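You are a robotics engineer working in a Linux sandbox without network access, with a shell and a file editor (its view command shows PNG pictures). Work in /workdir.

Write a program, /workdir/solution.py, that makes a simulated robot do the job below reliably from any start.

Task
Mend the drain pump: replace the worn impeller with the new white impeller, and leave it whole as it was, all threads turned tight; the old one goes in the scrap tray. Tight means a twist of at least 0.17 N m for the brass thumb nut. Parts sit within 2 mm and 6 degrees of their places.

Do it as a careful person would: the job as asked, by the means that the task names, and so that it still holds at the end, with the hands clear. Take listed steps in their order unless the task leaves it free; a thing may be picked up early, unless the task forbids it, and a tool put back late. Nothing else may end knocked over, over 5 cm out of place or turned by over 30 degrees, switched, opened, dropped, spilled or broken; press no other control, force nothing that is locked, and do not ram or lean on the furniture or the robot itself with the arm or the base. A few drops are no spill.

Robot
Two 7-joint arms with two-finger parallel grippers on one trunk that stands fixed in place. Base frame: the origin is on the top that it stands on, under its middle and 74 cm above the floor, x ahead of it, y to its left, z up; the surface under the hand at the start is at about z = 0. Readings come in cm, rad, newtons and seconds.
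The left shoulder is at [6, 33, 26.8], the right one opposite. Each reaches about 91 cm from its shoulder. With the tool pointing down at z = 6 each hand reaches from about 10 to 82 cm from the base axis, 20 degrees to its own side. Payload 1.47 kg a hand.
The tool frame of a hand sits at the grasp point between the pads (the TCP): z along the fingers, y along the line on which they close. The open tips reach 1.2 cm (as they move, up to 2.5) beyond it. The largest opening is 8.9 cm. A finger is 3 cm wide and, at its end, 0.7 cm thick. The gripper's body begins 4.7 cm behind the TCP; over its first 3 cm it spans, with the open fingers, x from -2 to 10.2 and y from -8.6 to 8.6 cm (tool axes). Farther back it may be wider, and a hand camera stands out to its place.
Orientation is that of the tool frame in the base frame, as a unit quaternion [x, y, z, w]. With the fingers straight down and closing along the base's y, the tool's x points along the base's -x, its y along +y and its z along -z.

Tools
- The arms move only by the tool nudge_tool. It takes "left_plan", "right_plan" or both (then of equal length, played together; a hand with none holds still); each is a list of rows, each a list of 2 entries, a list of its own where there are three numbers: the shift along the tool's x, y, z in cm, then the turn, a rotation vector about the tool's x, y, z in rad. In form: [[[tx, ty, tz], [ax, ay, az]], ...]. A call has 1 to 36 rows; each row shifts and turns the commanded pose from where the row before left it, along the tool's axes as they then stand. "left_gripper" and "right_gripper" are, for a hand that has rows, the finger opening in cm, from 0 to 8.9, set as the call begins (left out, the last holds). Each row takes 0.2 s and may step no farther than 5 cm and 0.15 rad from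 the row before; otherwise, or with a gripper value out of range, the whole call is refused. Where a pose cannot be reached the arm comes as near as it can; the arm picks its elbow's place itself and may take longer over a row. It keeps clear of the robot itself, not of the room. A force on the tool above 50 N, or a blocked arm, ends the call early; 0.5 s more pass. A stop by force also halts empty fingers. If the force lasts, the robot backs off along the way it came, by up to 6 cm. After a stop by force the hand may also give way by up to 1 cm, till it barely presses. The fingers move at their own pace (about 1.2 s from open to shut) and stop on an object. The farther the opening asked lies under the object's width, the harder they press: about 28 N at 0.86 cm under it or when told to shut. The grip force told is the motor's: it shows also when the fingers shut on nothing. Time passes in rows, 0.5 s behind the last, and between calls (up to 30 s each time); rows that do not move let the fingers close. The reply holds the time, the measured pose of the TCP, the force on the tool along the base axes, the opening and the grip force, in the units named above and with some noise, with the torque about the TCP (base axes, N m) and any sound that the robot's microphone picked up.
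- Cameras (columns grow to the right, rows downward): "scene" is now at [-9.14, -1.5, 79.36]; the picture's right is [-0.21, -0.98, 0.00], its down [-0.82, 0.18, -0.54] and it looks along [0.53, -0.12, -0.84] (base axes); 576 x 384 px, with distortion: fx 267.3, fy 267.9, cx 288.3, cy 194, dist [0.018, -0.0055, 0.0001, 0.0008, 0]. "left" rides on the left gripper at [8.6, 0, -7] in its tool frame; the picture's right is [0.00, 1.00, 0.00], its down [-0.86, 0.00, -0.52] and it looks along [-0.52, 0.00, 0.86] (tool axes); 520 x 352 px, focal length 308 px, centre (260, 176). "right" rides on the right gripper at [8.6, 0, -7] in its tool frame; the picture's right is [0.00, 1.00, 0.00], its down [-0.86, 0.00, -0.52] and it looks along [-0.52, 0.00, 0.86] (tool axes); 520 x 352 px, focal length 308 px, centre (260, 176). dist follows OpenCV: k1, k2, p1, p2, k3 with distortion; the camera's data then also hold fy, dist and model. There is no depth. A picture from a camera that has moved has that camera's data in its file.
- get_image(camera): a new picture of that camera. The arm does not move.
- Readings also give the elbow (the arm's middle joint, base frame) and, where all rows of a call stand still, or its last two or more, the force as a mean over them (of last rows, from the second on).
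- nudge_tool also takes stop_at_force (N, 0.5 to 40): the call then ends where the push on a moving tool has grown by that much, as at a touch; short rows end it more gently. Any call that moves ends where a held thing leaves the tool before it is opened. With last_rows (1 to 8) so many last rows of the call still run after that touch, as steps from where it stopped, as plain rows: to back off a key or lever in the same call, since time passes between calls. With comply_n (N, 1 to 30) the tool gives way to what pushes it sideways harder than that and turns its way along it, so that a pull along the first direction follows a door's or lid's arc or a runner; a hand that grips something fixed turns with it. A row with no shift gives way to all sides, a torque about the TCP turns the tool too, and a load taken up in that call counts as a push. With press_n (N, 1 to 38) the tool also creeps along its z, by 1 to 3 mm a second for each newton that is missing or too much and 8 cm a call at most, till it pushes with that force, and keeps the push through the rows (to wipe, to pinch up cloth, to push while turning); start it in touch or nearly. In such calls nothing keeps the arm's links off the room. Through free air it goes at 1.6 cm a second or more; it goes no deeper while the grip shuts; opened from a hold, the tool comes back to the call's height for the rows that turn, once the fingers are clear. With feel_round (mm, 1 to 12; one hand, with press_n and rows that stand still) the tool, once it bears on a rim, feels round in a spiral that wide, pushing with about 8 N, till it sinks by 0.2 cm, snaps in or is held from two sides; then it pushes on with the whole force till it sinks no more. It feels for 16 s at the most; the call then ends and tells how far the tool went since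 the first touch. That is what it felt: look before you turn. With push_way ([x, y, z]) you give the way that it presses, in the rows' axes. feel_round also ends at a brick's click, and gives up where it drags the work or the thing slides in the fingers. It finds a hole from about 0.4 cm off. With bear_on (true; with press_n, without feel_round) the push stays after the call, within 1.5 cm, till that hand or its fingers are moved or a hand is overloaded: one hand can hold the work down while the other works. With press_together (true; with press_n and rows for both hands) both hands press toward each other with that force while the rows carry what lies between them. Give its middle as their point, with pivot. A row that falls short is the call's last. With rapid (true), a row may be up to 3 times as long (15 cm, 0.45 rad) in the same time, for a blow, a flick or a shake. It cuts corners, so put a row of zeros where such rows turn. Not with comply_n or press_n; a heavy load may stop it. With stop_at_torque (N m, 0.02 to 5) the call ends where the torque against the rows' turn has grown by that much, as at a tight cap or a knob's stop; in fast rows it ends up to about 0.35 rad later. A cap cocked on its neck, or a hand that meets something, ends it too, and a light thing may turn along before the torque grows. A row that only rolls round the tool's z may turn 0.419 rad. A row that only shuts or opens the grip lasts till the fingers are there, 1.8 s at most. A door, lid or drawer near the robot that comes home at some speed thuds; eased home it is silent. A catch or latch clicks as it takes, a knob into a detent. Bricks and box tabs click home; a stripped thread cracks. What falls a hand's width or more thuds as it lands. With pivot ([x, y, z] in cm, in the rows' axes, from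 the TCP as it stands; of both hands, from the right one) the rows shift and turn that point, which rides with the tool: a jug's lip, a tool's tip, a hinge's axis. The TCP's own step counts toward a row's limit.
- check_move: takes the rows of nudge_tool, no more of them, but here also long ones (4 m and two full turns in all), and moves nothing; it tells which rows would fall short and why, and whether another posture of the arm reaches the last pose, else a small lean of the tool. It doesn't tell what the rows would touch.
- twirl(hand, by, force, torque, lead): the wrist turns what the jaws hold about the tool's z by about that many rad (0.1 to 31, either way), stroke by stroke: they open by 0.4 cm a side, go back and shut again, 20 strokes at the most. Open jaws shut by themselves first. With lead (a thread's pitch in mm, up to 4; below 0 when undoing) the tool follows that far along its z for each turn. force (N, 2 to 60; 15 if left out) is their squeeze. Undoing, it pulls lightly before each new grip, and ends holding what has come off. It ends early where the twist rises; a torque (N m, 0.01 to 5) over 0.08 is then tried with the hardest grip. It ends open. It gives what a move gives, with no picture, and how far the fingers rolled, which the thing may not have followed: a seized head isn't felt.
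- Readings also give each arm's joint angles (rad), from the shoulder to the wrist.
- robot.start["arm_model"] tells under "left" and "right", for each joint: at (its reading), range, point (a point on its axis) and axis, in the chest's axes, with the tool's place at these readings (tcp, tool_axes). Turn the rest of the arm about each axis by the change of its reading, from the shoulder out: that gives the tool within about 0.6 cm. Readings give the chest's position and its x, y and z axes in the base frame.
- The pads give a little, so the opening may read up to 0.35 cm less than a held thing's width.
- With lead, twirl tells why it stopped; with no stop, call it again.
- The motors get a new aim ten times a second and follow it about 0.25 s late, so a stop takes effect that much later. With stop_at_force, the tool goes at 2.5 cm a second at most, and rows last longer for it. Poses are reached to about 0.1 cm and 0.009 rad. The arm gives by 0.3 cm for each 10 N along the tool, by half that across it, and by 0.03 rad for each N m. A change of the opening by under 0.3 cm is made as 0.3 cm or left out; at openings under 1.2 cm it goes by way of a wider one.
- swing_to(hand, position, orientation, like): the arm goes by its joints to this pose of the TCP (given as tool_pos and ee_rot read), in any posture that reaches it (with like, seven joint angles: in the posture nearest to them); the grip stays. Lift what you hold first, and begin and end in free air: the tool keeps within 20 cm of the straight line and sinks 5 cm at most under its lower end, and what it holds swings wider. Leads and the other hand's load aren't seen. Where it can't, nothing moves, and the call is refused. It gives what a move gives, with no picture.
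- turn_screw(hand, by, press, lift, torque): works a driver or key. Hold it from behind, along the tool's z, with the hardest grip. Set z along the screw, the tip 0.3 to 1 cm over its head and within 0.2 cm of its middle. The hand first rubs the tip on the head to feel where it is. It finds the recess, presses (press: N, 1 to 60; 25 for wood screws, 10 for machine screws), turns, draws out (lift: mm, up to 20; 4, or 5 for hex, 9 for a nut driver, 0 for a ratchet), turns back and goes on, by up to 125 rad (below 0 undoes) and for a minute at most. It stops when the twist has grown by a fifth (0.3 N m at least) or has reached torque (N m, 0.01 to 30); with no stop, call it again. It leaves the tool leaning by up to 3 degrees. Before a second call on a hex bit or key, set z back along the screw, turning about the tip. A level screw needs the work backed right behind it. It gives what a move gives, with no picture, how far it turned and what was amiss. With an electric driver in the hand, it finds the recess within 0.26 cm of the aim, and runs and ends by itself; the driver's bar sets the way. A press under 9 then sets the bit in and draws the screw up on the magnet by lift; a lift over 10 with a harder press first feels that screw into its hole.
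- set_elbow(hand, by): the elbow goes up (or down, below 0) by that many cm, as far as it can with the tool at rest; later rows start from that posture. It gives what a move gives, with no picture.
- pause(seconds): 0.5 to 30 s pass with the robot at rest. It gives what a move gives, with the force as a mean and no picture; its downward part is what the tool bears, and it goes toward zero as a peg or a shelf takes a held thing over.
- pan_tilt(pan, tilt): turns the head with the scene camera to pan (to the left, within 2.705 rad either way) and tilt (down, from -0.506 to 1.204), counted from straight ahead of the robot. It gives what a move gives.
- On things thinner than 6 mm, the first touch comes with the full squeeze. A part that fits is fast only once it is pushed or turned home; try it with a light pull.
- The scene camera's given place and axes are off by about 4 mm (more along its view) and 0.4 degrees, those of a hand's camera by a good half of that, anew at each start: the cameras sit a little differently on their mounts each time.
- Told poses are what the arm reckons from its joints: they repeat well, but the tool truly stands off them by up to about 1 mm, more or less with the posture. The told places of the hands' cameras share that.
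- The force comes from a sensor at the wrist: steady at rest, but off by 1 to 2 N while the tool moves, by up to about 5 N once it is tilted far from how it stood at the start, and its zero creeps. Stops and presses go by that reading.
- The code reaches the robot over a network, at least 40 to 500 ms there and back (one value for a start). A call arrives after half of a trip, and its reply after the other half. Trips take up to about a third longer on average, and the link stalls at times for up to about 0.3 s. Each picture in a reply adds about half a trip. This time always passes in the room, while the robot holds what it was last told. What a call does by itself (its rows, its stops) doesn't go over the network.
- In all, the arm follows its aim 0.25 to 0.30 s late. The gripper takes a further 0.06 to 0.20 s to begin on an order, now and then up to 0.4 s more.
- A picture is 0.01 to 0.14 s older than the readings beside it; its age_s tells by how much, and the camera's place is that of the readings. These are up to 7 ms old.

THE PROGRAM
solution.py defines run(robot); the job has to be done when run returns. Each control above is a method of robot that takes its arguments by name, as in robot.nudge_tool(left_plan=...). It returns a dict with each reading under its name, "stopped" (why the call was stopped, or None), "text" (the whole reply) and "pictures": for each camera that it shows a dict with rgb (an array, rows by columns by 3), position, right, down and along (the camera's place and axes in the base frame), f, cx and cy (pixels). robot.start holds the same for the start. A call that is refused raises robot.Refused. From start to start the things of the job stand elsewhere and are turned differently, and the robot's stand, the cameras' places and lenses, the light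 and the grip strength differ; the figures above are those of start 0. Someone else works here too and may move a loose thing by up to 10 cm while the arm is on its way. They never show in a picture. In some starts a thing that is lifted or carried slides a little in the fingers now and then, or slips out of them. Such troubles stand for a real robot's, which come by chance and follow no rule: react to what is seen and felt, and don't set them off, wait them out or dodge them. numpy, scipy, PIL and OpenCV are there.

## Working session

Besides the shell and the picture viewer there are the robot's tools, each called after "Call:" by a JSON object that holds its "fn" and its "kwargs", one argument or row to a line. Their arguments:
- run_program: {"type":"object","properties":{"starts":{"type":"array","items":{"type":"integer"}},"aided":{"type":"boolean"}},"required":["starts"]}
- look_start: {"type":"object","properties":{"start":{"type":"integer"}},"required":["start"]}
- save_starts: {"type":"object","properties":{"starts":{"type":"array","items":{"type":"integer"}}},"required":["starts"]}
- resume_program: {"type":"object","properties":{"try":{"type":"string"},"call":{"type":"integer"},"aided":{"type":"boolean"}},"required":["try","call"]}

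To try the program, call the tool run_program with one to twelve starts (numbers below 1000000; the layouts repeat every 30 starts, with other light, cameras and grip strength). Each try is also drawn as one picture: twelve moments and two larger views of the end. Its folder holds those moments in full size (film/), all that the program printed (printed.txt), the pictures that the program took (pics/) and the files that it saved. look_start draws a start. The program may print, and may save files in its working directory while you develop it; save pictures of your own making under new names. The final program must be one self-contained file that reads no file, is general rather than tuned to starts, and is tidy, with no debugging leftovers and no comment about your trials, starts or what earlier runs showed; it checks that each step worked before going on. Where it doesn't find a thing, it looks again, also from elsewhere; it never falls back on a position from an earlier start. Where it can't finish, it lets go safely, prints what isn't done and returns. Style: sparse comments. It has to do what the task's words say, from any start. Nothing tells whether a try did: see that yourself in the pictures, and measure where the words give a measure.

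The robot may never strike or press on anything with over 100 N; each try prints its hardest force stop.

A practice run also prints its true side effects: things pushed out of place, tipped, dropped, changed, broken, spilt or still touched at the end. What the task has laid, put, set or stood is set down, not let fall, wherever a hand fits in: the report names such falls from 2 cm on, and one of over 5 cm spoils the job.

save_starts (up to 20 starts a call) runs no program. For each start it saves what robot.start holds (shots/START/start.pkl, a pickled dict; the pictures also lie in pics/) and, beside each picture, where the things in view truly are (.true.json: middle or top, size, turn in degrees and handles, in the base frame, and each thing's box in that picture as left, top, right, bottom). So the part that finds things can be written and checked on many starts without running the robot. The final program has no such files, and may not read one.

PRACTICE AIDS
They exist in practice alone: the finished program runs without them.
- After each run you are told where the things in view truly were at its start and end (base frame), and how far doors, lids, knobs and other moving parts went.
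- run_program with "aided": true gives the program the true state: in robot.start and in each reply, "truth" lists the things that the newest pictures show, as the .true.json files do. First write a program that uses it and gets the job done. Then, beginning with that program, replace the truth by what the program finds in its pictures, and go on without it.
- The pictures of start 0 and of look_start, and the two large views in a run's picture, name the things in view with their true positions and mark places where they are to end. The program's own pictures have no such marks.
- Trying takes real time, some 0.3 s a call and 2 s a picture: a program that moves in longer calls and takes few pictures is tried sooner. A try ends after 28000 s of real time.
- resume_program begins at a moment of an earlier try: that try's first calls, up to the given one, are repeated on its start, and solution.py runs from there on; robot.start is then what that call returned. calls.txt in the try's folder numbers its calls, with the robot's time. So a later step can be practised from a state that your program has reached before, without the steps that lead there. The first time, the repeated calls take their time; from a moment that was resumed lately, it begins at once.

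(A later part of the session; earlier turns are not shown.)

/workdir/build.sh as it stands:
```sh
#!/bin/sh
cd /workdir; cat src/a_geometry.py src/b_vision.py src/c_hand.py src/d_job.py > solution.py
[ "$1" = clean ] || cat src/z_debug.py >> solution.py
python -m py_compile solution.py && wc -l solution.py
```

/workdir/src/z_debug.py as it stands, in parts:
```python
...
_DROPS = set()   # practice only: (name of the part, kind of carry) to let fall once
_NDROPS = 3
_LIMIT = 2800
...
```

Call:
{"fn": "run_program", "kwargs": {
  "starts": [90,91,92,93,94,95,96,97,98,99,100,101]
}}

```text
start 90: the program ran to its end; ended at 1007 s after 355 calls; force stops 0; side effects: none; picture: runs/043_start90/film.png
truly, at the start (base frame, cm): white impeller middle [52.2, 5.6, 1.2], turned 81.0 degrees; pump housing middle [35.3, -10.0, 9.4], turned -90.0 degrees; inlet lid middle [36.8, -10.0, 13.6], turned -90.0 degrees; brass thumb nut middle [36.8, -4.6, 13.5], turned -90.0 degrees; brass thumb nut middle [36.8, -15.4, 13.5], turned -90.0 degrees; scrap tray inside top [32.1, -39.8, 0.3], turned -91.0 degrees; scrap tray middle [32.1, -39.8, 1.4], turned -91.0 degrees; leaflet middle [61.3, -22.8, 13.3], turned -95.0 degrees
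truly, at the end (base frame, cm): white impeller middle [36.8, -10.0, 8.4], turned 90.0 degrees; pump housing middle [24.6, 10.0, 2.6], turned -90.0 degrees; inlet lid middle [38.1, -26.0, 2.2], turned 180.0 degrees; brass thumb nut middle [24.0, -4.0, 0.8], turned 151.0 degrees; brass thumb nut middle [35.9, 6.0, 0.8], turned 100.0 degrees; worn impeller middle [32.5, -39.7, 1.6], turned -135.0 degrees; scrap tray inside top [32.1, -39.8, 0.3], turned -91.0 degrees
Trying again: the white impeller is not on its seat.
Trying again: the fingers met something on the way to the white impeller.
Trying again: the white impeller is not on its seat.
Trying again: the white impeller is not on its seat.
Trying again: the white impeller is not on its seat.
Trying again: the white impeller is not on its seat.
Trying again: the white impeller is not on its seat.
Trying again: the white impeller is not on its seat.
Stopped: the white impeller is not on its seat. Not done: fit the white impeller; fit the housing; fit the lid; fit the first thumb nut; fit the second thumb nut.

start 91: the program ran to its end; ended at 1116 s after 261 calls; force stops 0; side effects: none; picture: runs/043_start91/film.png
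truly, at the start (base frame, cm): white impeller middle [23.6, 12.8, 1.2], turned 99.0 degrees; pump housing middle [35.3, -5.0, 9.4], turned -90.0 degrees; inlet lid middle [36.8, -5.0, 13.6], turned -90.0 degrees; brass thumb nut middle [36.8, 0.4, 13.5], turned -90.0 degrees; brass thumb nut middle [36.8, -10.4, 13.5], turned -90.0 degrees; scrap tray inside top [35.7, -38.3, 0.3], turned -57.0 degrees; scrap tray middle [35.7, -38.3, 1.4], turned -57.0 degrees; leaflet middle [66.6, 6.5, 13.3], turned -89.0 degrees
truly, at the end (base frame, cm): pump housing middle [35.3, -4.9, 9.4], turned -90.0 degrees; inlet lid middle [36.8, -4.9, 13.6], turned -90.0 degrees; brass thumb nut middle [36.8, 0.4, 13.6], turned -47.0 degrees; brass thumb nut middle [36.8, -10.4, 13.6], turned 134.0 degrees; worn impeller middle [35.8, -38.5, 1.6], turned 123.0 degrees; scrap tray inside top [35.7, -38.3, 0.3], turned -57.0 degrees

start 92: the program ran to its end; ended at 1467 s after 349 calls; force stops 0; side effects: none; picture: runs/043_start92/film.png
truly, at the start (base frame, cm): white impeller middle [22.6, 33.6, 1.2], turned 84.0 degrees; pump housing middle [30.3, -10.0, 9.4], turned -90.0 degrees; inlet lid middle [31.8, -10.0, 13.6], turned -90.0 degrees; brass thumb nut middle [31.8, -4.6, 13.5], turned -90.0 degrees; brass thumb nut middle [31.8, -15.4, 13.5], turned -90.0 degrees; scrap tray inside top [26.3, -41.7, 0.3], turned -70.0 degrees; leaflet middle [53.0, -0.5, 13.3], turned -86.0 degrees
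truly, at the end (base frame, cm): pump housing middle [30.4, -10.0, 9.4], turned -90.0 degrees; inlet lid middle [31.8, -10.1, 13.6], turned -90.0 degrees; brass thumb nut middle [31.8, -4.6, 13.6], turned -127.0 degrees; brass thumb nut middle [31.8, -15.4, 13.6], turned -176.0 degrees; worn impeller middle [26.3, -41.9, 1.6], turned 109.0 degrees; scrap tray inside top [26.3, -41.7, 0.3], turned -70.0 degrees; scrap tray middle [26.3, -41.7, 1.4], turned -70.0 degrees
Trying again: the white impeller is not on its seat.
Trying again: the white impeller is not on its seat.

start 93: the program ran to its end; ended at 1634 s after 311 calls; force stops 0; side effects: none; picture: runs/043_start93/film.png
truly, at the start (base frame, cm): white impeller middle [31.9, 24.1, 1.2], turned 70.0 degrees; pump housing middle [35.3, 5.0, 9.4], turned -90.0 degrees; inlet lid middle [36.8, 5.0, 13.6], turned -90.0 degrees; brass thumb nut middle [36.8, 10.4, 13.5], turned -90.0 degrees; brass thumb nut middle [36.8, -0.4, 13.5], turned -90.0 degrees; scrap tray inside top [26.2, -21.4, 0.3], turned -120.0 degrees; leaflet middle [60.3, 14.8, 13.3], turned -107.0 degrees; scrap tray middle [26.2, -21.4, 1.4], turned -120.0 degrees
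truly, at the end (base frame, cm): pump housing middle [35.4, 5.1, 9.4], turned -90.0 degrees; inlet lid middle [36.9, 5.1, 13.6], turned -90.0 degrees; brass thumb nut middle [36.8, 10.4, 13.6], turned 36.0 degrees; brass thumb nut middle [36.8, -0.4, 13.6], turned -147.0 degrees; worn impeller middle [26.2, -21.2, 1.6], turned -122.0 degrees; scrap tray inside top [26.2, -21.4, 0.3], turned -120.0 degrees
Trying again: the second thumb nut does not come off its thread.

start 94: the program ran to its end; ended at 1275 s after 270 calls; force stops 0; side effects: none; picture: runs/043_start94/film.png
truly, at the start (base frame, cm): white impeller middle [30.7, 17.6, 1.2], turned 127.0 degrees; pump housing middle [30.3, 5.0, 9.4], turned -90.0 degrees; inlet lid middle [31.8, 5.0, 13.6], turned -90.0 degrees; brass thumb nut middle [31.8, 10.4, 13.5], turned -90.0 degrees; brass thumb nut middle [31.8, -0.4, 13.5], turned -90.0 degrees; scrap tray inside top [34.1, -25.3, 0.3], turned -112.0 degrees; leaflet middle [63.1, 7.0, 13.3], turned -90.0 degrees; scrap tray middle [34.1, -25.3, 1.4], turned -112.0 degrees
truly, at the end (base frame, cm): white impeller middle [31.8, 5.0, 7.9], turned 90.0 degrees; pump housing middle [30.3, 5.1, 9.4], turned -90.0 degrees; inlet lid middle [31.8, 5.1, 13.6], turned -90.0 degrees; brass thumb nut middle [31.8, 10.4, 13.6], turned 30.0 degrees; brass thumb nut middle [31.8, -0.4, 13.6], turned 55.0 degrees; worn impeller middle [34.1, -25.0, 1.6], turned -113.0 degrees; scrap tray inside top [34.1, -25.3, 0.3], turned -112.0 degrees

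start 95: the program ran to its end; ended at 1623 s after 422 calls; force stops 0; side effects: none; picture: runs/043_start95/film.png
truly, at the start (base frame, cm): white impeller middle [24.7, -4.1, 1.2], turned -154.0 degrees; pump housing middle [35.3, 0.0, 9.4], turned -90.0 degrees; inlet lid middle [36.8, 0.0, 13.6], turned -90.0 degrees; brass thumb nut middle [36.8, 5.4, 13.5], turned -90.0 degrees; brass thumb nut middle [36.8, -5.4, 13.5], turned -90.0 degrees; scrap tray inside top [37.0, -31.3, 0.3], turned -78.0 degrees; scrap tray middle [37.0, -31.3, 1.4], turned -78.0 degrees; leaflet middle [58.8, 1.8, 13.3], turned -105.0 degrees
truly, at the end (base frame, cm): white impeller middle [36.8, 0.0, 8.0], turned -90.0 degrees; pump housing middle [35.4, 0.1, 9.4], turned -90.0 degrees; inlet lid middle [36.8, 0.1, 13.6], turned -90.0 degrees; brass thumb nut middle [36.8, 5.4, 13.6], turned 106.0 degrees; brass thumb nut middle [36.8, -5.4, 13.6], turned -81.0 degrees; worn impeller middle [37.2, -30.8, 1.6], turned -122.0 degrees; scrap tray inside top [37.0, -31.3, 0.3], turned -78.0 degrees
Trying again: the first thumb nut is not where it was.
Trying again: the second thumb nut is not where it was.
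Trying again: the second thumb nut is not where it was.
Trying again: the second thumb nut is not where it was.
Trying again: the second thumb nut is not where it was.

start 96: the program ran to its end; ended at 854 s after 379 calls; force stops 0; side effects: none; picture: runs/043_start96/film.png
truly, at the start (base frame, cm): white impeller middle [25.5, 17.6, 1.2], turned 148.0 degrees; pump housing middle [25.3, -5.0, 9.4], turned -90.0 degrees; inlet lid middle [26.8, -5.0, 13.6], turned -90.0 degrees; brass thumb nut middle [26.8, 0.4, 13.5], turned -90.0 degrees; brass thumb nut middle [26.8, -10.4, 13.5], turned -90.0 degrees; scrap tray inside top [34.2, -32.9, 0.3], turned -73.0 degrees; leaflet middle [52.5, 0.5, 13.3], turned -78.0 degrees; scrap tray middle [34.2, -32.9, 1.4], turned -73.0 degrees
truly, at the end (base frame, cm): white impeller middle [25.5, 17.6, 1.2], turned 148.0 degrees; pump housing middle [25.3, -5.0, 9.4], turned -90.0 degrees; inlet lid middle [26.8, -5.0, 13.6], turned -90.0 degrees; brass thumb nut middle [48.4, 21.7, 1.3], turned 169.0 degrees; brass thumb nut middle [26.8, -10.4, 13.5], turned -90.0 degrees; scrap tray inside top [34.2, -32.9, 0.3], turned -73.0 degrees
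Trying again: the first thumb nut slipped out of the fingers.
Trying again: the first thumb nut has moved.
Trying again: the first thumb nut slipped out of the fingers.
Trying again: the first thumb nut is not where it was.
Trying again: the first thumb nut slipped out of the fingers.
Trying again: the first thumb nut was not found.
Trying again: there was no room to grip the first thumb nut.
Trying again: the first thumb nut was not found.
Stopped: the first thumb nut was not found. Not done: take off the first thumb nut; take off the second thumb nut; take off the lid; take off the housing; put the worn impeller in the scrap tray; fit the white impeller; fit the housing; fit the lid; fit the first thumb nut; fit the second thumb nut.

start 97: the program ran to its end; ended at 1120 s after 276 calls; force stops 0; side effects: none; picture: runs/043_start97/film.png
truly, at the start (base frame, cm): white impeller middle [41.1, -4.3, 1.2], turned -165.0 degrees; pump housing middle [30.3, -5.0, 9.4], turned -90.0 degrees; inlet lid middle [31.8, -5.0, 13.6], turned -90.0 degrees; brass thumb nut middle [31.8, 0.4, 13.5], turned -90.0 degrees; brass thumb nut middle [31.8, -10.4, 13.5], turned -90.0 degrees; scrap tray inside top [27.9, -26.9, 0.3], turned -76.0 degrees; leaflet middle [62.0, -18.7, 13.3], turned -94.0 degrees; scrap tray middle [27.9, -26.9, 1.4], turned -76.0 degrees
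truly, at the end (base frame, cm): pump housing middle [30.3, -5.0, 9.4], turned -90.0 degrees; inlet lid middle [31.9, -5.0, 13.6], turned -90.0 degrees; brass thumb nut middle [31.8, 0.4, 13.6], turned 44.0 degrees; brass thumb nut middle [31.8, -10.4, 13.6], turned -69.0 degrees; worn impeller middle [28.3, -26.5, 1.6], turned -119.0 degrees; scrap tray inside top [27.9, -26.9, 0.3], turned -76.0 degrees

start 98: the program ran to its end; ended at 1130 s after 279 calls; force stops 0; side effects: none; picture: runs/043_start98/film.png
truly, at the start (base frame, cm): white impeller middle [36.5, 28.8, 1.2], turned -18.0 degrees; pump housing middle [35.3, 0.0, 9.4], turned -90.0 degrees; inlet lid middle [36.8, 0.0, 13.6], turned -90.0 degrees; brass thumb nut middle [36.8, 5.4, 13.5], turned -90.0 degrees; brass thumb nut middle [36.8, -5.4, 13.5], turned -90.0 degrees; scrap tray inside top [26.7, -25.0, 0.3], turned -69.0 degrees; leaflet middle [62.2, 0.0, 13.3], turned -77.0 degrees; scrap tray middle [26.7, -25.0, 1.4], turned -69.0 degrees
truly, at the end (base frame, cm): pump housing middle [35.3, -0.1, 9.4], turned -90.0 degrees; inlet lid middle [36.9, 0.0, 13.6], turned -90.0 degrees; brass thumb nut middle [36.8, 5.4, 13.6], turned 98.0 degrees; brass thumb nut middle [36.8, -5.4, 13.6], turned -160.0 degrees; worn impeller middle [29.2, -24.0, 1.6], turned -159.0 degrees; scrap tray inside top [26.7, -25.0, 0.3], turned -69.0 degrees

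start 99: the program ran to its end; ended at 1403 s after 294 calls; force stops 0; side effects: none; picture: runs/043_start99/film.png
truly, at the start (base frame, cm): white impeller middle [30.9, 15.8, 1.2], turned -106.0 degrees; pump housing middle [35.3, 0.0, 9.4], turned -90.0 degrees; inlet lid middle [36.8, 0.0, 13.6], turned -90.0 degrees; brass thumb nut middle [36.8, 5.4, 13.5], turned -90.0 degrees; brass thumb nut middle [36.8, -5.4, 13.5], turned -90.0 degrees; scrap tray inside top [30.0, -33.1, 0.3], turned -100.0 degrees; leaflet middle [56.4, 1.3, 13.3], turned -76.0 degrees; scrap tray middle [30.0, -33.1, 1.4], turned -100.0 degrees
truly, at the end (base frame, cm): pump housing middle [35.3, 0.1, 9.4], turned -90.0 degrees; inlet lid middle [36.8, 0.0, 13.6], turned -90.0 degrees; brass thumb nut middle [36.8, 5.4, 13.6], turned 60.0 degrees; brass thumb nut middle [36.8, -5.4, 13.6], turned 2.0 degrees; worn impeller middle [30.6, -32.9, 1.6], turned -146.0 degrees; scrap tray inside top [30.0, -33.1, 0.3], turned -100.0 degrees

start 100: the program ran to its end; ended at 1107 s after 280 calls; force stops 0; side effects: none; picture: runs/043_start100/film.png
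truly, at the start (base frame, cm): white impeller middle [27.3, 13.8, 1.2], turned 155.0 degrees; pump housing middle [35.3, 5.0, 9.4], turned -90.0 degrees; inlet lid middle [36.8, 5.0, 13.6], turned -90.0 degrees; brass thumb nut middle [36.8, 10.4, 13.5], turned -90.0 degrees; brass thumb nut middle [36.8, -0.4, 13.5], turned -90.0 degrees; scrap tray inside top [26.7, -25.4, 0.3], turned -82.0 degrees; scrap tray middle [26.7, -25.4, 1.4], turned -82.0 degrees; leaflet middle [63.4, -1.3, 13.3], turned -103.0 degrees
truly, at the end (base frame, cm): pump housing middle [35.4, 5.1, 9.4], turned -90.0 degrees; inlet lid middle [36.8, 5.1, 13.6], turned -90.0 degrees; brass thumb nut middle [36.8, 10.4, 13.6], turned -73.0 degrees; brass thumb nut middle [36.8, -0.4, 13.6], turned 91.0 degrees; worn impeller middle [27.0, -25.0, 1.6], turned -127.0 degrees; scrap tray inside top [26.7, -25.4, 0.3], turned -82.0 degrees

start 101: the program ran to its end; ended at 1189 s after 268 calls; force stops 0; side effects: none; picture: runs/043_start101/film.png
truly, at the start (base frame, cm): white impeller middle [32.5, 10.2, 1.2], turned -28.0 degrees; pump housing middle [35.3, -5.0, 9.4], turned -90.0 degrees; inlet lid middle [36.8, -5.0, 13.6], turned -90.0 degrees; brass thumb nut middle [36.8, 0.4, 13.5], turned -90.0 degrees; brass thumb nut middle [36.8, -10.4, 13.5], turned -90.0 degrees; scrap tray inside top [39.4, -42.7, 0.3], turned -56.0 degrees; scrap tray middle [39.4, -42.7, 1.4], turned -56.0 degrees
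truly, at the end (base frame, cm): white impeller middle [36.8, -5.0, 8.0], turned -90.0 degrees; pump housing middle [35.4, -5.0, 9.4], turned -90.0 degrees; inlet lid middle [36.9, -5.0, 13.6], turned -90.0 degrees; brass thumb nut middle [36.8, 0.4, 13.6], turned -142.0 degrees; brass thumb nut middle [36.8, -10.4, 13.6], turned -175.0 degrees; worn impeller middle [39.8, -42.6, 1.6], turned -147.0 degrees; scrap tray inside top [39.4, -42.7, 0.3], turned -56.0 degrees
```

```bash
cd /workdir && ls runs/043_start90 runs/043_start90/film && head -c 600 runs/043_start90/calls.txt && wc runs/043_start90/calls.txt && ls runs/043_start90/pics | wc -l
```

```text
runs/043_start90:
calls.txt
film
film.png
pics
printed.txt
solution.py

runs/043_start90/film:
00_0s.png
01_13s.png
02_36s.png
03_51s.png
04_75s.png
05_268s.png
06_384s.png
07_538s.png
08_631s.png
09_738s.png
10_864s.png
11_1007s.png
1 5.5 s nudge_tool
2 6.8 s set_elbow
3 11.3 s nudge_tool
4 12.7 s pan_tilt
5 13.0 s get_image
6 14.7 s set_elbow
7 20.4 s nudge_tool
8 20.6 s get_image
9 24.8 s nudge_tool
10 25.1 s get_image
11 28.5 s nudge_tool
12 28.7 s get_image
13 32.1 s nudge_tool
14 32.4 s get_image
15 36.3 s set_elbow
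16 41.1 s nudge_tool
17 42.4 s pan_tilt
18 42.6 s get_image
19 44.2 s set_elbow
20 51.3 s nudge_tool
21 51.5 s get_image
22 55.0 s nudge_tool
23 55.2 s get_image
24 59.1 s nudge_tool
25 59.3 s get_image
26 63.4 s nudge_tool
27 63.6 s get_image
28 68.6 s check_move
29 71.0 s nudge_tool
30 71.2 s get_image
 355 1420 7893 runs/043_start90/calls.txt
178
```

View /workdir/runs/043_start90/film.png

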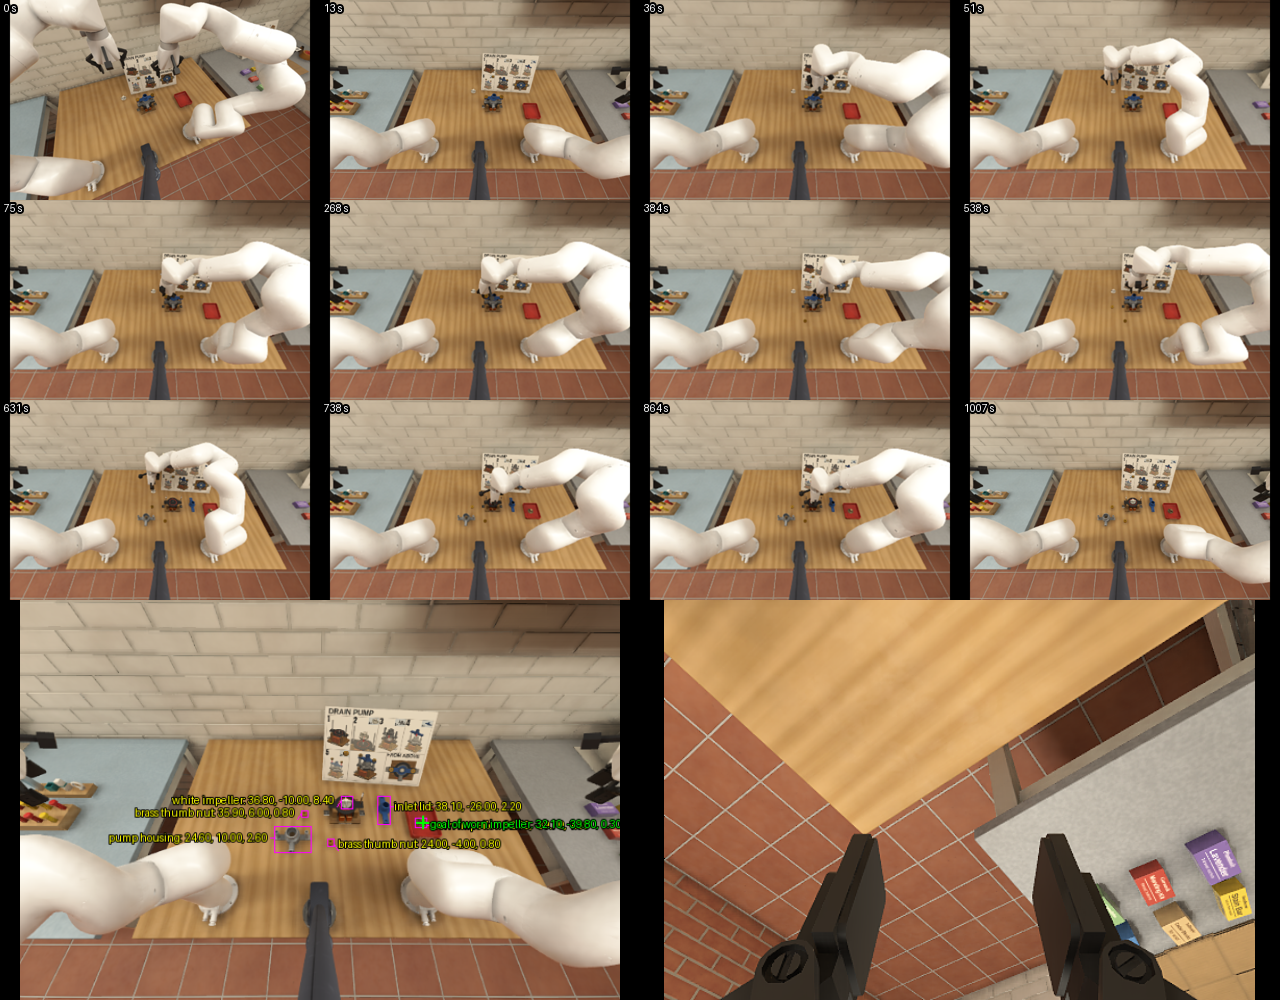

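```bash
cd /workdir && cp solution.py old/clean_043.py && sed -i 's/^_NDROPS = 3/_NDROPS = 0/' src/z_debug.py && ./build.sh && cat dev/tr.sh
```

```text
1690 solution.py
#!/bin/sh
# tr.sh run pattern before after : compact trace excerpt round the first match
grep -v 'get_image\|     refine\|pan_tilt' runs/$1/trace.txt | sed "s/{.[a-z]*_gripper.: \([0-9.]\{1,4\}\)[0-9]*}/o\1/; s/stopped in row \([0-9]*\) ([a-z]* hand): the force on the tool changed.*/TOUCH \1/; s/{.stop_at_force.: \([0-9]*\)}/f\1/; s/stops so far: [0-9]*, the hardest at [0-9]* N//; s/, /,/g; s/ nudge//" | grep -m${5:-1} -B$3 -A$4 "$2" | cut -c1-${W:-190}
```

Call:
{"fn": "run_program", "kwargs": {
  "starts": [90,92,95,96],
  "aided": true
}}

```text
start 90: the program ran to its end; ended at 1016 s after 358 calls; force stops 0; side effects: none; picture: runs/044_start90/film.png
truly, at the start (base frame, cm): white impeller middle [52.2, 5.6, 1.2], turned 81.0 degrees; pump housing middle [35.3, -10.0, 9.4], turned -90.0 degrees; inlet lid middle [36.8, -10.0, 13.6], turned -90.0 degrees; brass thumb nut middle [36.8, -4.6, 13.5], turned -90.0 degrees; brass thumb nut middle [36.8, -15.4, 13.5], turned -90.0 degrees; scrap tray inside top [32.1, -39.8, 0.3], turned -91.0 degrees; scrap tray middle [32.1, -39.8, 1.4], turned -91.0 degrees; leaflet middle [61.3, -22.8, 13.3], turned -95.0 degrees
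truly, at the end (base frame, cm): white impeller middle [36.8, -10.0, 8.5], turned 90.0 degrees; pump housing middle [36.5, 9.9, 2.6], turned -90.0 degrees; inlet lid middle [38.0, -25.9, 2.2], turned 180.0 degrees; brass thumb nut middle [24.0, -6.0, 0.8], turned 150.0 degrees; brass thumb nut middle [28.0, 2.0, 0.8], turned 149.0 degrees; worn impeller middle [32.6, -39.7, 1.6], turned -136.0 degrees; scrap tray inside top [32.1, -39.8, 0.3], turned -91.0 degrees
the white impeller is not on its seat.
the white impeller is not on its seat.
the white impeller is not on its seat.
the white impeller is not on its seat.
the white impeller is not on its seat.
the white impeller is not on its seat.
the white impeller is not on its seat.
Stopped: the white impeller is not on its seat. Not done: fit the white impeller; fit the housing; fit the lid; fit the first thumb nut; fit the secon
cpu 24

start 92: the program ran to its end; ended at 1466 s after 342 calls; force stops 0; side effects: none; picture: runs/044_start92/film.png
truly, at the start (base frame, cm): white impeller middle [22.6, 33.6, 1.2], turned 84.0 degrees; pump housing middle [30.3, -10.0, 9.4], turned -90.0 degrees; inlet lid middle [31.8, -10.0, 13.6], turned -90.0 degrees; brass thumb nut middle [31.8, -4.6, 13.5], turned -90.0 degrees; brass thumb nut middle [31.8, -15.4, 13.5], turned -90.0 degrees; scrap tray inside top [26.3, -41.7, 0.3], turned -70.0 degrees; leaflet middle [53.0, -0.5, 13.3], turned -86.0 degrees
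truly, at the end (base frame, cm): pump housing middle [30.4, -10.1, 9.4], turned -90.0 degrees; inlet lid middle [31.8, -10.0, 13.6], turned -90.0 degrees; brass thumb nut middle [31.8, -4.6, 13.6], turned 123.0 degrees; brass thumb nut middle [31.8, -15.4, 13.6], turned -81.0 degrees; worn impeller middle [26.5, -41.4, 1.6], turned -162.0 degrees; scrap tray inside top [26.3, -41.7, 0.3], turned -70.0 degrees; scrap tray middle [26.3, -41.7, 1.4], turned -70.0 degrees
the white impeller is not on its seat.
the fingers met something on the way to the white impeller.
the first thumb nut is not where it was.
cpu 30

start 95: the program ran to its end; ended at 1213 s after 292 calls; force stops 0; side effects: none; picture: runs/044_start95/film.png
truly, at the start (base frame, cm): white impeller middle [24.7, -4.1, 1.2], turned -154.0 degrees; pump housing middle [35.3, 0.0, 9.4], turned -90.0 degrees; inlet lid middle [36.8, 0.0, 13.6], turned -90.0 degrees; brass thumb nut middle [36.8, 5.4, 13.5], turned -90.0 degrees; brass thumb nut middle [36.8, -5.4, 13.5], turned -90.0 degrees; scrap tray inside top [37.0, -31.3, 0.3], turned -78.0 degrees; scrap tray middle [37.0, -31.3, 1.4], turned -78.0 degrees; leaflet middle [58.8, 1.8, 13.3], turned -105.0 degrees
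truly, at the end (base frame, cm): pump housing middle [35.3, 0.1, 9.4], turned -90.0 degrees; inlet lid middle [36.8, 0.0, 13.6], turned -90.0 degrees; brass thumb nut middle [36.8, 5.4, 13.6], turned 120.0 degrees; brass thumb nut middle [36.8, -5.4, 13.6], turned -31.0 degrees; worn impeller middle [37.4, -30.9, 1.6], turned -122.0 degrees; scrap tray inside top [37.0, -31.3, 0.3], turned -78.0 degrees
the housing is not where it was.
cpu 32

start 96: the program ran to its end; ended at 1150 s after 289 calls; force stops 0; side effects: none; picture: runs/044_start96/film.png
truly, at the start (base frame, cm): white impeller middle [25.5, 17.6, 1.2], turned 148.0 degrees; pump housing middle [25.3, -5.0, 9.4], turned -90.0 degrees; inlet lid middle [26.8, -5.0, 13.6], turned -90.0 degrees; brass thumb nut middle [26.8, 0.4, 13.5], turned -90.0 degrees; brass thumb nut middle [26.8, -10.4, 13.5], turned -90.0 degrees; scrap tray inside top [34.2, -32.9, 0.3], turned -73.0 degrees; leaflet middle [52.5, 0.5, 13.3], turned -78.0 degrees; scrap tray middle [34.2, -32.9, 1.4], turned -73.0 degrees
truly, at the end (base frame, cm): pump housing middle [25.4, -5.0, 9.4], turned -90.0 degrees; inlet lid middle [26.9, -4.9, 13.6], turned -90.0 degrees; brass thumb nut middle [26.8, 0.4, 13.6], turned 96.0 degrees; brass thumb nut middle [26.8, -10.4, 13.6], turned 47.0 degrees; worn impeller middle [34.6, -32.7, 1.6], turned -166.0 degrees; scrap tray inside top [34.2, -32.9, 0.3], turned -73.0 degrees

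cpu 24
```

```bash
cd /workdir && W=230 dev/tr.sh 044_start90 '== fit white' 0 62
```

```text
== fit white impeller t641
#147 r n13  t645 p[36.73,-9.9,13.16] y4.71 l[0.01,0.0] F[-0.6,0.0,0.4] w4.2 g26.9 j[0.3,-0.1,0.3,2.5,0.1,0.8,-1.0] 
   held True [-0.09,0.01,2.72] [-0.001,-0.011,1.572] [36.72,-9.98,10.44] yaw -0.3 tilt 0.2 [([36.7,-9.9,11.7],90.0,0,[10.6,12.9])]
#149 r n2  t647 p[36.77,-9.94,11.71] y-1.57 l[0.01,0.01] F[-0.7,0.1,0.6] w4.2 g26.9 j[0.3,-0.1,0.3,2.5,0.1,0.7,-1.0] 
#150 r n11 f8 t649 p[36.83,-9.98,10.37] y-1.57 l[0.01,0.01] F[0.7,0.4,-1.8] w4.2 g27.0 j[0.3,-0.1,0.3,2.5,0.1,0.7,-1.0] TOUCH 8
#151 r n8 f20 t651 p[36.87,-10.01,10.15] y4.71 l[0.01,0.01] F[-0.4,-0.3,0.1] w4.2 g27.0 j[0.3,-0.1,0.3,2.5,0.1,0.7,-1.0] TOUCH 8
#152 r n1 o5.4 t653 p[36.76,-9.91,10.16] y4.71 l[0.01,0.01] F[-0.3,0.2,0.6] w5.4 g0.2 j[0.3,-0.1,0.3,2.5,0.1,0.7,-1.0] 
== push_home white impeller t653
#153 r n6 f15 t655 p[36.69,-9.93,15.13] y4.71 l[0.01,0.01] F[-0.5,0.5,0.3] w5.4 g0.1 j[0.3,-0.2,0.3,2.5,0.1,0.9,-1.0] 
#154 r n1 o0.0 t657 p[36.63,-9.85,13.47] y-1.57 l[0.0,0.0] F[-0.2,0.3,0.6] w0.0 g16.6 j[0.3,-0.2,0.3,2.5,0.1,0.8,-1.0] 
#155 r n1 o0.0 t658 p[36.64,-9.85,13.48] y-1.57 l[-0.0,-0.0] F[-0.3,0.4,0.5] w0.0 g16.2 j[0.3,-0.2,0.3,2.5,0.1,0.8,-1.0] 
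#156 r n13 f6 t660 p[36.74,-9.96,12.27] y-1.57 l[0.0,0.0] F[-0.3,0.4,0.5] w0.0 g16.8 j[0.3,-0.1,0.3,2.5,0.1,0.8,-1.0] TOUCH 8
#157 r n8 {'press_n': 27} t663 p[36.92,-9.84,12.24] y4.71 l[-0.0,0.0] F[-7.6,-5.2,25.7] w0.0 g16.0 j[0.3,-0.1,0.3,2.5,0.1,0.8,-1.0] 
#158 r n11 {'press_n': 38} t666 p[36.9,-9.85,12.04] y4.71 l[-0.0,-0.0] F[-14.5,-9.0,37.4] w0.0 g22.3 j[0.3,-0.1,0.3,2.5,0.1,0.8,-1.0] 
#159 r n4  t667 p[36.7,-9.93,13.32] y-1.57 l[-0.0,0.0] F[-0.5,0.0,0.4] w0.0 g16.3 j[0.3,-0.2,0.3,2.5,0.1,0.8,-1.0] 
#160 r n1 o5.4 t669 p[36.71,-9.93,13.31] y-1.57 l[-0.0,0.0] F[-0.6,0.1,0.3] w5.36 g0.0 j[0.3,-0.2,0.3,2.5,0.1,0.8,-1.0] 
#161 r n7 f15 t672 p[36.76,-9.91,19.4] y-1.57 l[-0.0,0.0] F[-0.7,0.6,0.2] w5.36 g0.1 j[0.3,-0.3,0.3,2.4,0.1,1.0,-1.0] 
== check_seat white impeller t672
!! check_seat: the white impeller is not on its seat [([36.8,-10.0,8.4],90.0,6,[7.0,9.9])]
Trying again: the white impeller is not on its seat.
#163 r n6 f15 t676 p[36.73,-10.01,25.43] y4.71 l[-0.0,0.0] F[-0.6,0.2,0.2] w5.36 g0.1 j[0.3,-0.3,0.3,2.3,0.1,1.2,-1.0] 
== fetch white impeller t676
   grip right [36.82,-9.98,9.45] [-1.57,-0.0,0.0,-0.0] 4.2 cpu 0.1
#165 r n3 o5.4 t677 p[36.8,-10.03,15.51] y-1.57 l[0.0,0.0] F[-0.5,0.4,0.6] w5.36 g0.1 j[0.3,-0.2,0.3,2.5,0.1,0.9,-1.0] 
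   recognised white impeller [36.87,-10.17,6.81] yaw -0.6 tilt 0.0 [([36.8,-10.0,8.4],90.0,6,[7.0,9.9])]
#167 r n2  t679 p[36.91,-10.26,12.38] y4.70 l[0.0,0.0] F[-0.4,0.2,0.3] w5.36 g0.0 j[0.3,-0.1,0.3,2.5,0.1,0.8,-1.0] 
#168 r n8 f6 t681 p[36.92,-10.2,9.48] y4.70 l[0.0,0.0] F[-0.7,0.0,0.6] w5.36 g0.1 j[0.3,-0.1,0.3,2.5,0.0,0.7,-0.9] 
   recognised white impeller [36.81,-10.3,6.81] yaw -1.3 tilt 0.0 [([36.8,-10.0,8.4],90.0,6,[7.0,9.9])]
#170 r n1 o0.0 t684 p[36.84,-10.2,9.45] y4.70 l[0.0,-0.0] F[-3.4,0.3,1.4] w4.24 g27.3 j[0.3,-0.1,0.3,2.5,0.0,0.7,-0.9] 
#171 r n11 f40 t687 p[36.95,-10.19,12.69] y4.70 l[0.0,0.0] F[-0.5,0.1,0.4] w4.24 g27.4 j[0.3,-0.1,0.3,2.5,0.1,0.8,-1.0] 
   held True [0.07,0.03,2.24] [-0.072,-0.06,1.604] [36.98,-10.12,10.45] yaw 1.4 tilt 4.8 [([37.0,-10.0,11.6],90.0,4,[10.3,13.0])]
== fit white impeller t687
#173 r n1  t688 p[36.8,-10.28,12.75] y4.68 l[-0.01,0.09] F[-0.4,0.4,0.1] w4.24 g26.7 j[0.3,-0.2,0.3,2.6,0.2,0.7,-1.1] 
   held True [0.07,0.03,2.24] [-0.072,-0.059,1.605] [36.86,-10.02,10.52] yaw 0.1 tilt 0.2 [([36.9,-9.9,11.8],89.0,3,[10.5,13.1])]
#175 r n2  t690 p[36.77,-10.25,11.23] y4.68 l[-0.01,0.09] F[-0.3,0.3,0.3] w4.24 g27.2 j[0.3,-0.1,0.3,2.6,0.2,0.7,-1.1] 
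#176 r n11 f8 t692 p[36.81,-10.32,9.91] y4.68 l[-0.01,0.08] F[1.8,1.1,-3.6] w4.24 g26.9 j[0.3,-0.1,0.3,2.6,0.2,0.6,-1.1] TOUCH 8
#177 r n8 f20 t694 p[36.8,-10.29,9.63] y4.68 l[-0.01,0.08] F[-0.1,0.4,-0.5] w4.2 g26.9 j[0.3,-0.1,0.3,2.6,0.2,0.6,-1.1] TOUCH 8
#178 r n1 o5.4 t696 p[36.81,-10.3,9.69] y4.68 l[-0.01,0.08] F[-0.9,0.7,0.4] w5.4 g0.1 j[0.3,-0.1,0.3,2.6,0.2,0.6,-1.1] 
== push_home white impeller t696
#179 r n6 f15 t698 p[36.81,-10.25,14.64] y4.68 l[-0.01,0.08] F[-0.7,0.1,0.4] w5.4 g0.1 j[0.3,-0.2,0.3,2.5,0.2,0.8,-1.1] 
#180 r n1 o0.0 t700 p[36.85,-9.96,13.5] y4.68 l[0.0,0.0] F[-0.9,-0.2,-0.2] w0.44 g0.8 j[0.3,-0.2,0.3,2.5,0.1,0.8,-0.9] 
#181 r n1 o0.0 t700 p[36.86,-9.95,13.5] y4.68 l[0.0,0.0] F[-0.6,0.3,0.2] w0.0 g20.4 j[0.3,-0.2,0.3,2.5,0.1,0.8,-0.9] 
#182 r n13 f6 t703 p[36.79,-9.96,12.29] y4.68 l[0.0,0.0] F[-1.0,-0.2,1.4] w0.0 g20.3 j[0.3,-0.1,0.3,2.5,0.1,0.8,-0.9] TOUCH 9
#183 r n8 {'press_n': 27} t706 p[37.0,-9.85,12.24] y4.67 l[0.0,0.0] F[-8.9,-6.1,27.5] w0.0 g20.6 j[0.3,-0.1,0.3,2.5,0.1,0.8,-0.9] 
#184 r n11 {'press_n': 38} t708 p[36.97,-9.84,12.13] y4.68 l[0.0,-0.0] F[-13.2,-9.1,37.1] w0.0 g22.1 j[0.3,-0.1,0.3,2.5,0.1,0.8,-0.9] 
#185 r n4  t710 p[36.86,-9.97,13.36] y4.68 l[0.0,0.0] F[-0.8,0.3,0.5] w0.0 g21.0 j[0.3,-0.1,0.3,2.5,0.1,0.8,-0.9] 
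#186 r n1 o5.4 t712 p[36.86,-9.97,13.34] y4.68 l[0.0,0.0] F[-0.6,0.3,0.1] w5.36 g0.0 j[0.3,-0.1,0.3,2.5,0.1,0.8,-1.0] 
#187 r n7 f15 t715 p[36.84,-9.98,19.45] y4.68 l[0.0,0.0] F[-0.6,-0.1,0.3] w5.36 g0.0 j[0.3,-0.3,0.3,2.4,0.1,1.0,-1.0] 
== check_seat white impeller t715
!! check_seat: the white impeller is not on its seat [([36.9,-10.0,8.5],89.0,6,[7.1,9.9])]
Trying again: the white impeller is not on its seat.
#189 r n7 f15 t719 p[36.85,-9.97,25.47] y4.68 l[0.0,0.0] F[-0.5,-0.1,0.1] w5.36 g0.0 j[0.3,-0.3,0.3,2.3,0.1,1.2,-1.0] 
== fetch white impeller t719
   grip right [36.82,-9.98,9.45] [-1.57,0.0,0.0,-0.0] 4.2 cpu 0.1
#191 r n3 o5.4 t720 p[36.76,-9.97,15.43] y-1.57 l[-0.0,-0.0] F[-0.6,0.6,-0.3] w5.36 g0.0 j[0.3,-0.2,0.3,2.5,0.1,0.9,-1.0] 
   recognised white impeller [36.86,-10.26,6.81] yaw 1.1 tilt 0.0 [([36.9,-10.0,8.5],89.0,6,[7.1,9.9])]
#193 r n2  t722 p[36.86,-10.24,12.52] y-1.55 l[0.0,-0.0] F[-0.4,0.1,0.4] w5.36 g0.2 j[0.3,-0.1,0.3,2.5,0.1,0.8,-1.0] 
#194 r n8 f6 t724 p[36.82,-10.26,9.42] y-1.55 l[0.0,-0.0] F[-0.6,-0.1,0.3] w5.36 g0.0 j[0.3,-0.1,0.3,2.5,0.0,0.7,-1.0] 
   recognised white impeller [36.81,-10.21,6.81] yaw 3.4 tilt 0.0 [([36.9,-10.0,8.5],89.0,6,[7.1,9.9])]
#196 r n1 o0.0 t727 p[36.84,-10.25,9.47] y-1.55 l[0.0,-0.0] F[-0.1,0.2,0.5] w4.28 g27.7 j[0.3,-0.1,0.3,2.5,0.0,0.7,-1.0] 
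#197 r n11 f40 t730 p[36.89,-10.29,12.65] y-1.55 l[0.0,-0.0] F[-0.5,0.3,0.2] w4.24 g27.2 j[0.3,-0.1,0.3,2.5,0.1,0.8,-1.0] 
   held True [0.12,0.01,2.29] [-0.063,-0.045,1.552] [36.89,-10.17,10.36] yaw 0.1 tilt 4.1 [([36.9,-10.0,11.6],88.0,4,[10.3,13.0])]
== fit white impeller t730
```

```bash
cd /workdir && W=230 dev/tr.sh 044_start92 '== fit white' 0 62
```

```text
== fit white impeller t805
#167 set_e l n0 {'by': 20} t809 p[22.83,33.55,6.72] y3.03 l[-0.0,-0.15] F[-0.4,-0.1,-0.3] w4.2 g27.1 j[0.5,-0.9,-0.8,3.1,-0.7,1.1,0.3] left hand out of reach,approached as far as the arm can: row 1
#168 l n22  t814 p[31.88,-10.29,13.13] y1.57 l[0.0,-0.14] F[-0.2,-0.2,-0.1] w4.2 g27.2 j[1.6,0.4,-0.6,1.9,0.1,1.0,-0.6] 
   held True [0.04,-0.01,2.75] [0.0,0.143,-0.003] [31.89,-9.94,10.4] yaw 89.5 tilt 0.1 [([31.9,-10.1,11.6],0.0,0,[10.5,12.8])]
#170 l n2  t817 p[31.73,-10.38,11.69] y1.58 l[0.0,-0.14] F[0.0,-0.2,-0.2] w4.2 g27.0 j[1.6,0.4,-0.5,1.9,0.1,1.0,-0.6] 
#171 l n11 f8 t820 p[31.79,-10.3,10.4] y1.57 l[0.0,-0.14] F[1.0,-0.9,-0.8] w4.2 g27.1 j[1.6,0.4,-0.6,1.9,0.2,1.0,-0.6] TOUCH 8
#172 l n8 f20 t822 p[31.76,-10.29,10.19] y1.57 l[-0.0,-0.15] F[-0.1,0.4,0.1] w4.2 g27.5 j[1.6,0.4,-0.6,1.9,0.2,1.0,-0.6] TOUCH 7
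#173 l n1 o5.4 t824 p[31.69,-10.42,10.2] y1.57 l[-0.0,-0.15] F[-0.1,-0.1,-0.3] w5.4 g0.0 j[1.6,0.4,-0.6,1.9,0.2,1.0,-0.6] 
== push_home white impeller t824
#174 l n6 f15 t827 p[31.73,-10.34,15.23] y1.57 l[-0.0,-0.15] F[-0.2,-0.1,-0.3] w5.4 g0.0 j[1.6,0.3,-0.6,1.9,0.1,1.1,-0.6] 
#175 l n2 o0.0 t829 p[31.75,-10.09,13.49] y1.57 l[0.0,0.01] F[-0.1,-0.1,-0.1] w0.0 g20.0 j[1.6,0.2,-0.6,2.1,0.2,0.9,-0.7] 
#176 l n1 o0.0 t830 p[31.75,-10.1,13.49] y1.57 l[0.0,0.01] F[-0.1,0.1,-0.1] w0.0 g20.7 j[1.6,0.2,-0.6,2.1,0.2,0.9,-0.7] 
#177 l n13 f6 t833 p[31.73,-10.04,12.31] y1.57 l[0.0,0.01] F[-0.1,0.0,-0.1] w0.0 g22.3 j[1.6,0.3,-0.5,2.1,0.2,0.8,-0.7] TOUCH 9
#178 l n8 {'press_n': 27} t836 p[31.9,-10.22,12.21] y1.57 l[-0.0,0.0] F[-5.6,8.5,25.9] w0.0 g21.7 j[1.5,0.3,-0.5,2.1,0.2,0.9,-0.7] 
#179 l n11 {'press_n': 38} t839 p[31.89,-10.22,12.13] y1.57 l[-0.0,0.0] F[-9.5,14.1,37.5] w0.0 g22.5 j[1.5,0.3,-0.5,2.1,0.2,0.9,-0.7] 
#180 l n4  t841 p[31.74,-9.99,13.2] y1.57 l[-0.0,0.0] F[-0.3,0.1,-0.3] w0.0 g19.7 j[1.5,0.3,-0.5,2.1,0.2,0.9,-0.7] 
#181 l n1 o5.4 t843 p[31.74,-9.99,13.18] y1.57 l[-0.0,0.0] F[-0.3,0.1,-0.1] w5.4 g0.0 j[1.5,0.3,-0.5,2.1,0.2,0.9,-0.7] 
#182 l n7 f15 t846 p[31.76,-10.02,19.18] y1.57 l[-0.0,0.0] F[-0.3,-0.3,-0.4] w5.4 g0.1 j[1.5,0.2,-0.5,2.0,0.1,1.0,-0.6] 
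== check_seat white impeller t846
!! check_seat: the white impeller is not on its seat [([31.8,-10.1,8.5],0.0,6,[7.0,9.9])]
Trying again: the white impeller is not on its seat.
#184 l n7 f15 t851 p[31.73,-10.01,25.2] y1.57 l[-0.0,0.0] F[-0.3,-0.2,-0.3] w5.4 g0.1 j[1.5,0.1,-0.5,1.9,0.1,1.2,-0.6] 
== fetch white impeller t851
   grip left [31.78,-9.99,9.44] [-0.0,0.0,-0.0,0.0] 4.2 cpu 0.1
#186 l n14 o5.4 t855 p[31.78,-9.96,15.4] y-0.00 l[-0.0,0.0] F[-0.2,-0.3,0.0] w5.4 g0.1 j[1.4,0.2,-0.4,2.0,0.1,0.9,-2.2] 
   recognised white impeller [32.01,-10.02,6.8] yaw -0.7 tilt 0.0 [([31.8,-10.1,8.5],0.0,6,[7.0,9.9])]
#188 l n2  t858 p[32.04,-10.09,12.47] y-0.01 l[-0.0,-0.0] F[-0.2,0.3,-0.4] w5.4 g0.0 j[1.4,0.3,-0.4,2.1,0.1,0.9,-2.2] 
#189 l n8 f6 t860 p[31.95,-10.14,11.37] y-0.01 l[0.01,-0.0] F[-0.8,0.4,0.6] w5.4 g0.0 j[1.4,0.3,-0.4,2.1,0.1,0.8,-2.2] TOUCH 5
!! fetch: the fingers met something on the way to the white impeller [([31.8,-10.1,8.5],0.0,6,[7.0,9.9])]
Trying again: the fingers met something on the way to the white impeller.
#190 l n7 f15 t863 p[31.97,-10.08,17.44] y-0.01 l[0.0,-0.0] F[-0.6,-0.3,-0.4] w5.4 g0.2 j[1.4,0.2,-0.4,2.0,0.1,1.0,-2.2] 
== fetch white impeller t863
   grip left [31.78,-9.99,9.44] [1.57,0.0,0.0,0.0] 4.2 cpu 0.2
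#192 l n14 o5.4 t868 p[31.9,-9.94,15.43] y1.57 l[-0.0,-0.0] F[0.1,-0.3,-0.4] w5.4 g0.1 j[1.5,0.2,-0.5,2.0,0.1,0.9,-0.6] 
   recognised white impeller [31.86,-9.75,6.8] yaw -0.8 tilt 0.0 [([31.8,-10.1,8.5],0.0,6,[7.0,9.9])]
#194 l n2  t870 p[31.84,-9.73,12.47] y1.55 l[-0.0,-0.0] F[-0.2,-0.1,-0.5] w5.4 g0.1 j[1.5,0.3,-0.5,2.1,0.2,0.9,-0.7] 
#195 l n8 f6 t873 p[31.81,-9.75,9.42] y1.55 l[-0.0,-0.0] F[0.1,-0.3,-0.4] w5.4 g0.0 j[1.5,0.3,-0.5,2.1,0.2,0.8,-0.7] 
   recognised white impeller [31.81,-9.67,6.8] yaw 2.0 tilt 0.0 [([31.8,-10.1,8.5],0.0,6,[7.0,9.9])]
#197 l n1 o0.0 t876 p[31.81,-9.74,9.42] y1.55 l[-0.0,-0.0] F[-0.3,0.1,-0.1] w4.28 g27.1 j[1.5,0.3,-0.5,2.1,0.2,0.8,-0.7] 
#198 l n11 f40 t879 p[31.83,-9.75,12.57] y1.55 l[-0.0,-0.0] F[-0.2,-0.2,-0.3] w4.23 g26.7 j[1.5,0.3,-0.5,2.1,0.2,0.9,-0.7] 
   held True [0.14,-0.02,2.21] [0.089,-0.073,-1.558] [31.85,-9.88,10.36] yaw -0.5 tilt 6.1 [([31.8,-10.1,11.6],1.0,5,[10.2,13.0])]
== fit white impeller t879
#200 l n1  t881 p[31.71,-9.61,12.68] y1.56 l[0.01,0.1] F[-0.5,0.0,-0.1] w4.23 g26.4 j[1.5,0.2,-0.5,2.2,0.2,0.7,-0.7] 
   held True [0.14,-0.01,2.21] [0.089,-0.073,-1.55] [31.74,-9.98,10.5] yaw 0.5 tilt 0.1 [([31.8,-10.0,11.7],1.0,2,[10.5,13.0])]
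#202 l n2  t883 p[31.72,-9.66,11.16] y1.55 l[0.01,0.1] F[-0.5,-0.1,-0.4] w4.23 g27.2 j[1.5,0.2,-0.4,2.2,0.2,0.7,-0.7] 
#203 l n11 f8 t886 p[31.81,-9.62,9.86] y1.55 l[0.01,0.1] F[0.5,-0.3,-1.8] w4.23 g26.5 j[1.5,0.2,-0.5,2.2,0.3,0.7,-0.8] TOUCH 8
#204 l n8 f20 t889 p[31.82,-9.65,9.58] y1.54 l[0.01,0.1] F[0.2,0.1,-0.9] w4.2 g26.2 j[1.5,0.3,-0.5,2.2,0.3,0.6,-0.8] TOUCH 8
#205 l n1 o5.4 t890 p[31.75,-9.62,9.61] y1.54 l[0.01,0.1] F[-0.2,0.0,-0.1] w5.4 g0.0 j[1.5,0.3,-0.5,2.2,0.3,0.6,-0.8] 
== push_home white impeller t890
#206 l n6 f15 t894 p[31.74,-9.68,14.65] y1.54 l[0.01,0.1] F[-0.3,-0.2,-0.2] w5.4 g0.0 j[1.5,0.2,-0.5,2.2,0.2,0.8,-0.7] 
#207 l n1 o0.0 t895 p[31.66,-10.03,13.59] y1.55 l[-0.0,0.0] F[-0.1,-0.1,-0.4] w0.0 g20.4 j[1.5,0.2,-0.5,2.1,0.1,0.9,-0.7] 
#208 l n1 o0.0 t897 p[31.66,-10.02,13.59] y1.55 l[-0.0,0.0] F[0.1,0.1,-0.2] w0.0 g21.1 j[1.5,0.2,-0.5,2.1,0.1,0.9,-0.7] 
#209 l n14 f6 t900 p[31.77,-10.06,12.28] y1.54 l[-0.0,0.0] F[-0.6,0.0,0.2] w0.0 g20.7 j[1.5,0.3,-0.5,2.1,0.2,0.8,-0.7] TOUCH 10
#210 l n8 {'press_n': 27} t902 p[31.92,-10.22,12.21] y1.54 l[-0.0,0.0] F[-6.4,9.0,26.5] w0.0 g22.5 j[1.5,0.3,-0.5,2.1,0.2,0.8,-0.7] 
#211 l n11 {'press_n': 38} t906 p[31.95,-10.27,11.5] y1.54 l[-0.0,0.0] F[-8.0,12.9,37.3] w0.0 g21.7 j[1.5,0.3,-0.5,2.1,0.2,0.8,-0.7] 
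#212 l n4  t908 p[31.74,-10.06,12.49] y1.54 l[0.0,0.0] F[-0.3,-0.1,-0.4] w0.0 g21.2 j[1.5,0.3,-0.4,2.1,0.1,0.8,-0.7] 
#213 l n1 o5.4 t910 p[31.75,-10.07,12.5] y1.54 l[0.0,0.0] F[-0.1,-0.1,-0.4] w5.4 g0.0 j[1.5,0.3,-0.4,2.1,0.1,0.8,-0.7] 
#214 l n7 f15 t913 p[31.75,-10.04,18.51] y1.54 l[0.0,0.0] F[-0.4,0.1,-0.4] w5.4 g0.0 j[1.5,0.2,-0.4,2.0,0.1,1.0,-0.6] 
== check_seat white impeller t913
   now [31.78,-9.99,6.8] yaw -0.2 tilt 0.0 [([31.8,-10.0,8.0],0.0,0,[6.8,9.1])]
== fetch housing t913
   grip left [31.96,18.0,6.01] [3.14,-0.0,0.0,0.0] 4.4 cpu 0.3
#217 l n13 o5.60 t919 p[32.04,18.04,12.02] y3.14 l[-0.0,0.0] F[-0.3,0.0,-0.3] w5.71 g0.1 j[1.0,-0.5,-0.5,2.8,-0.3,0.8,0.8] 
```

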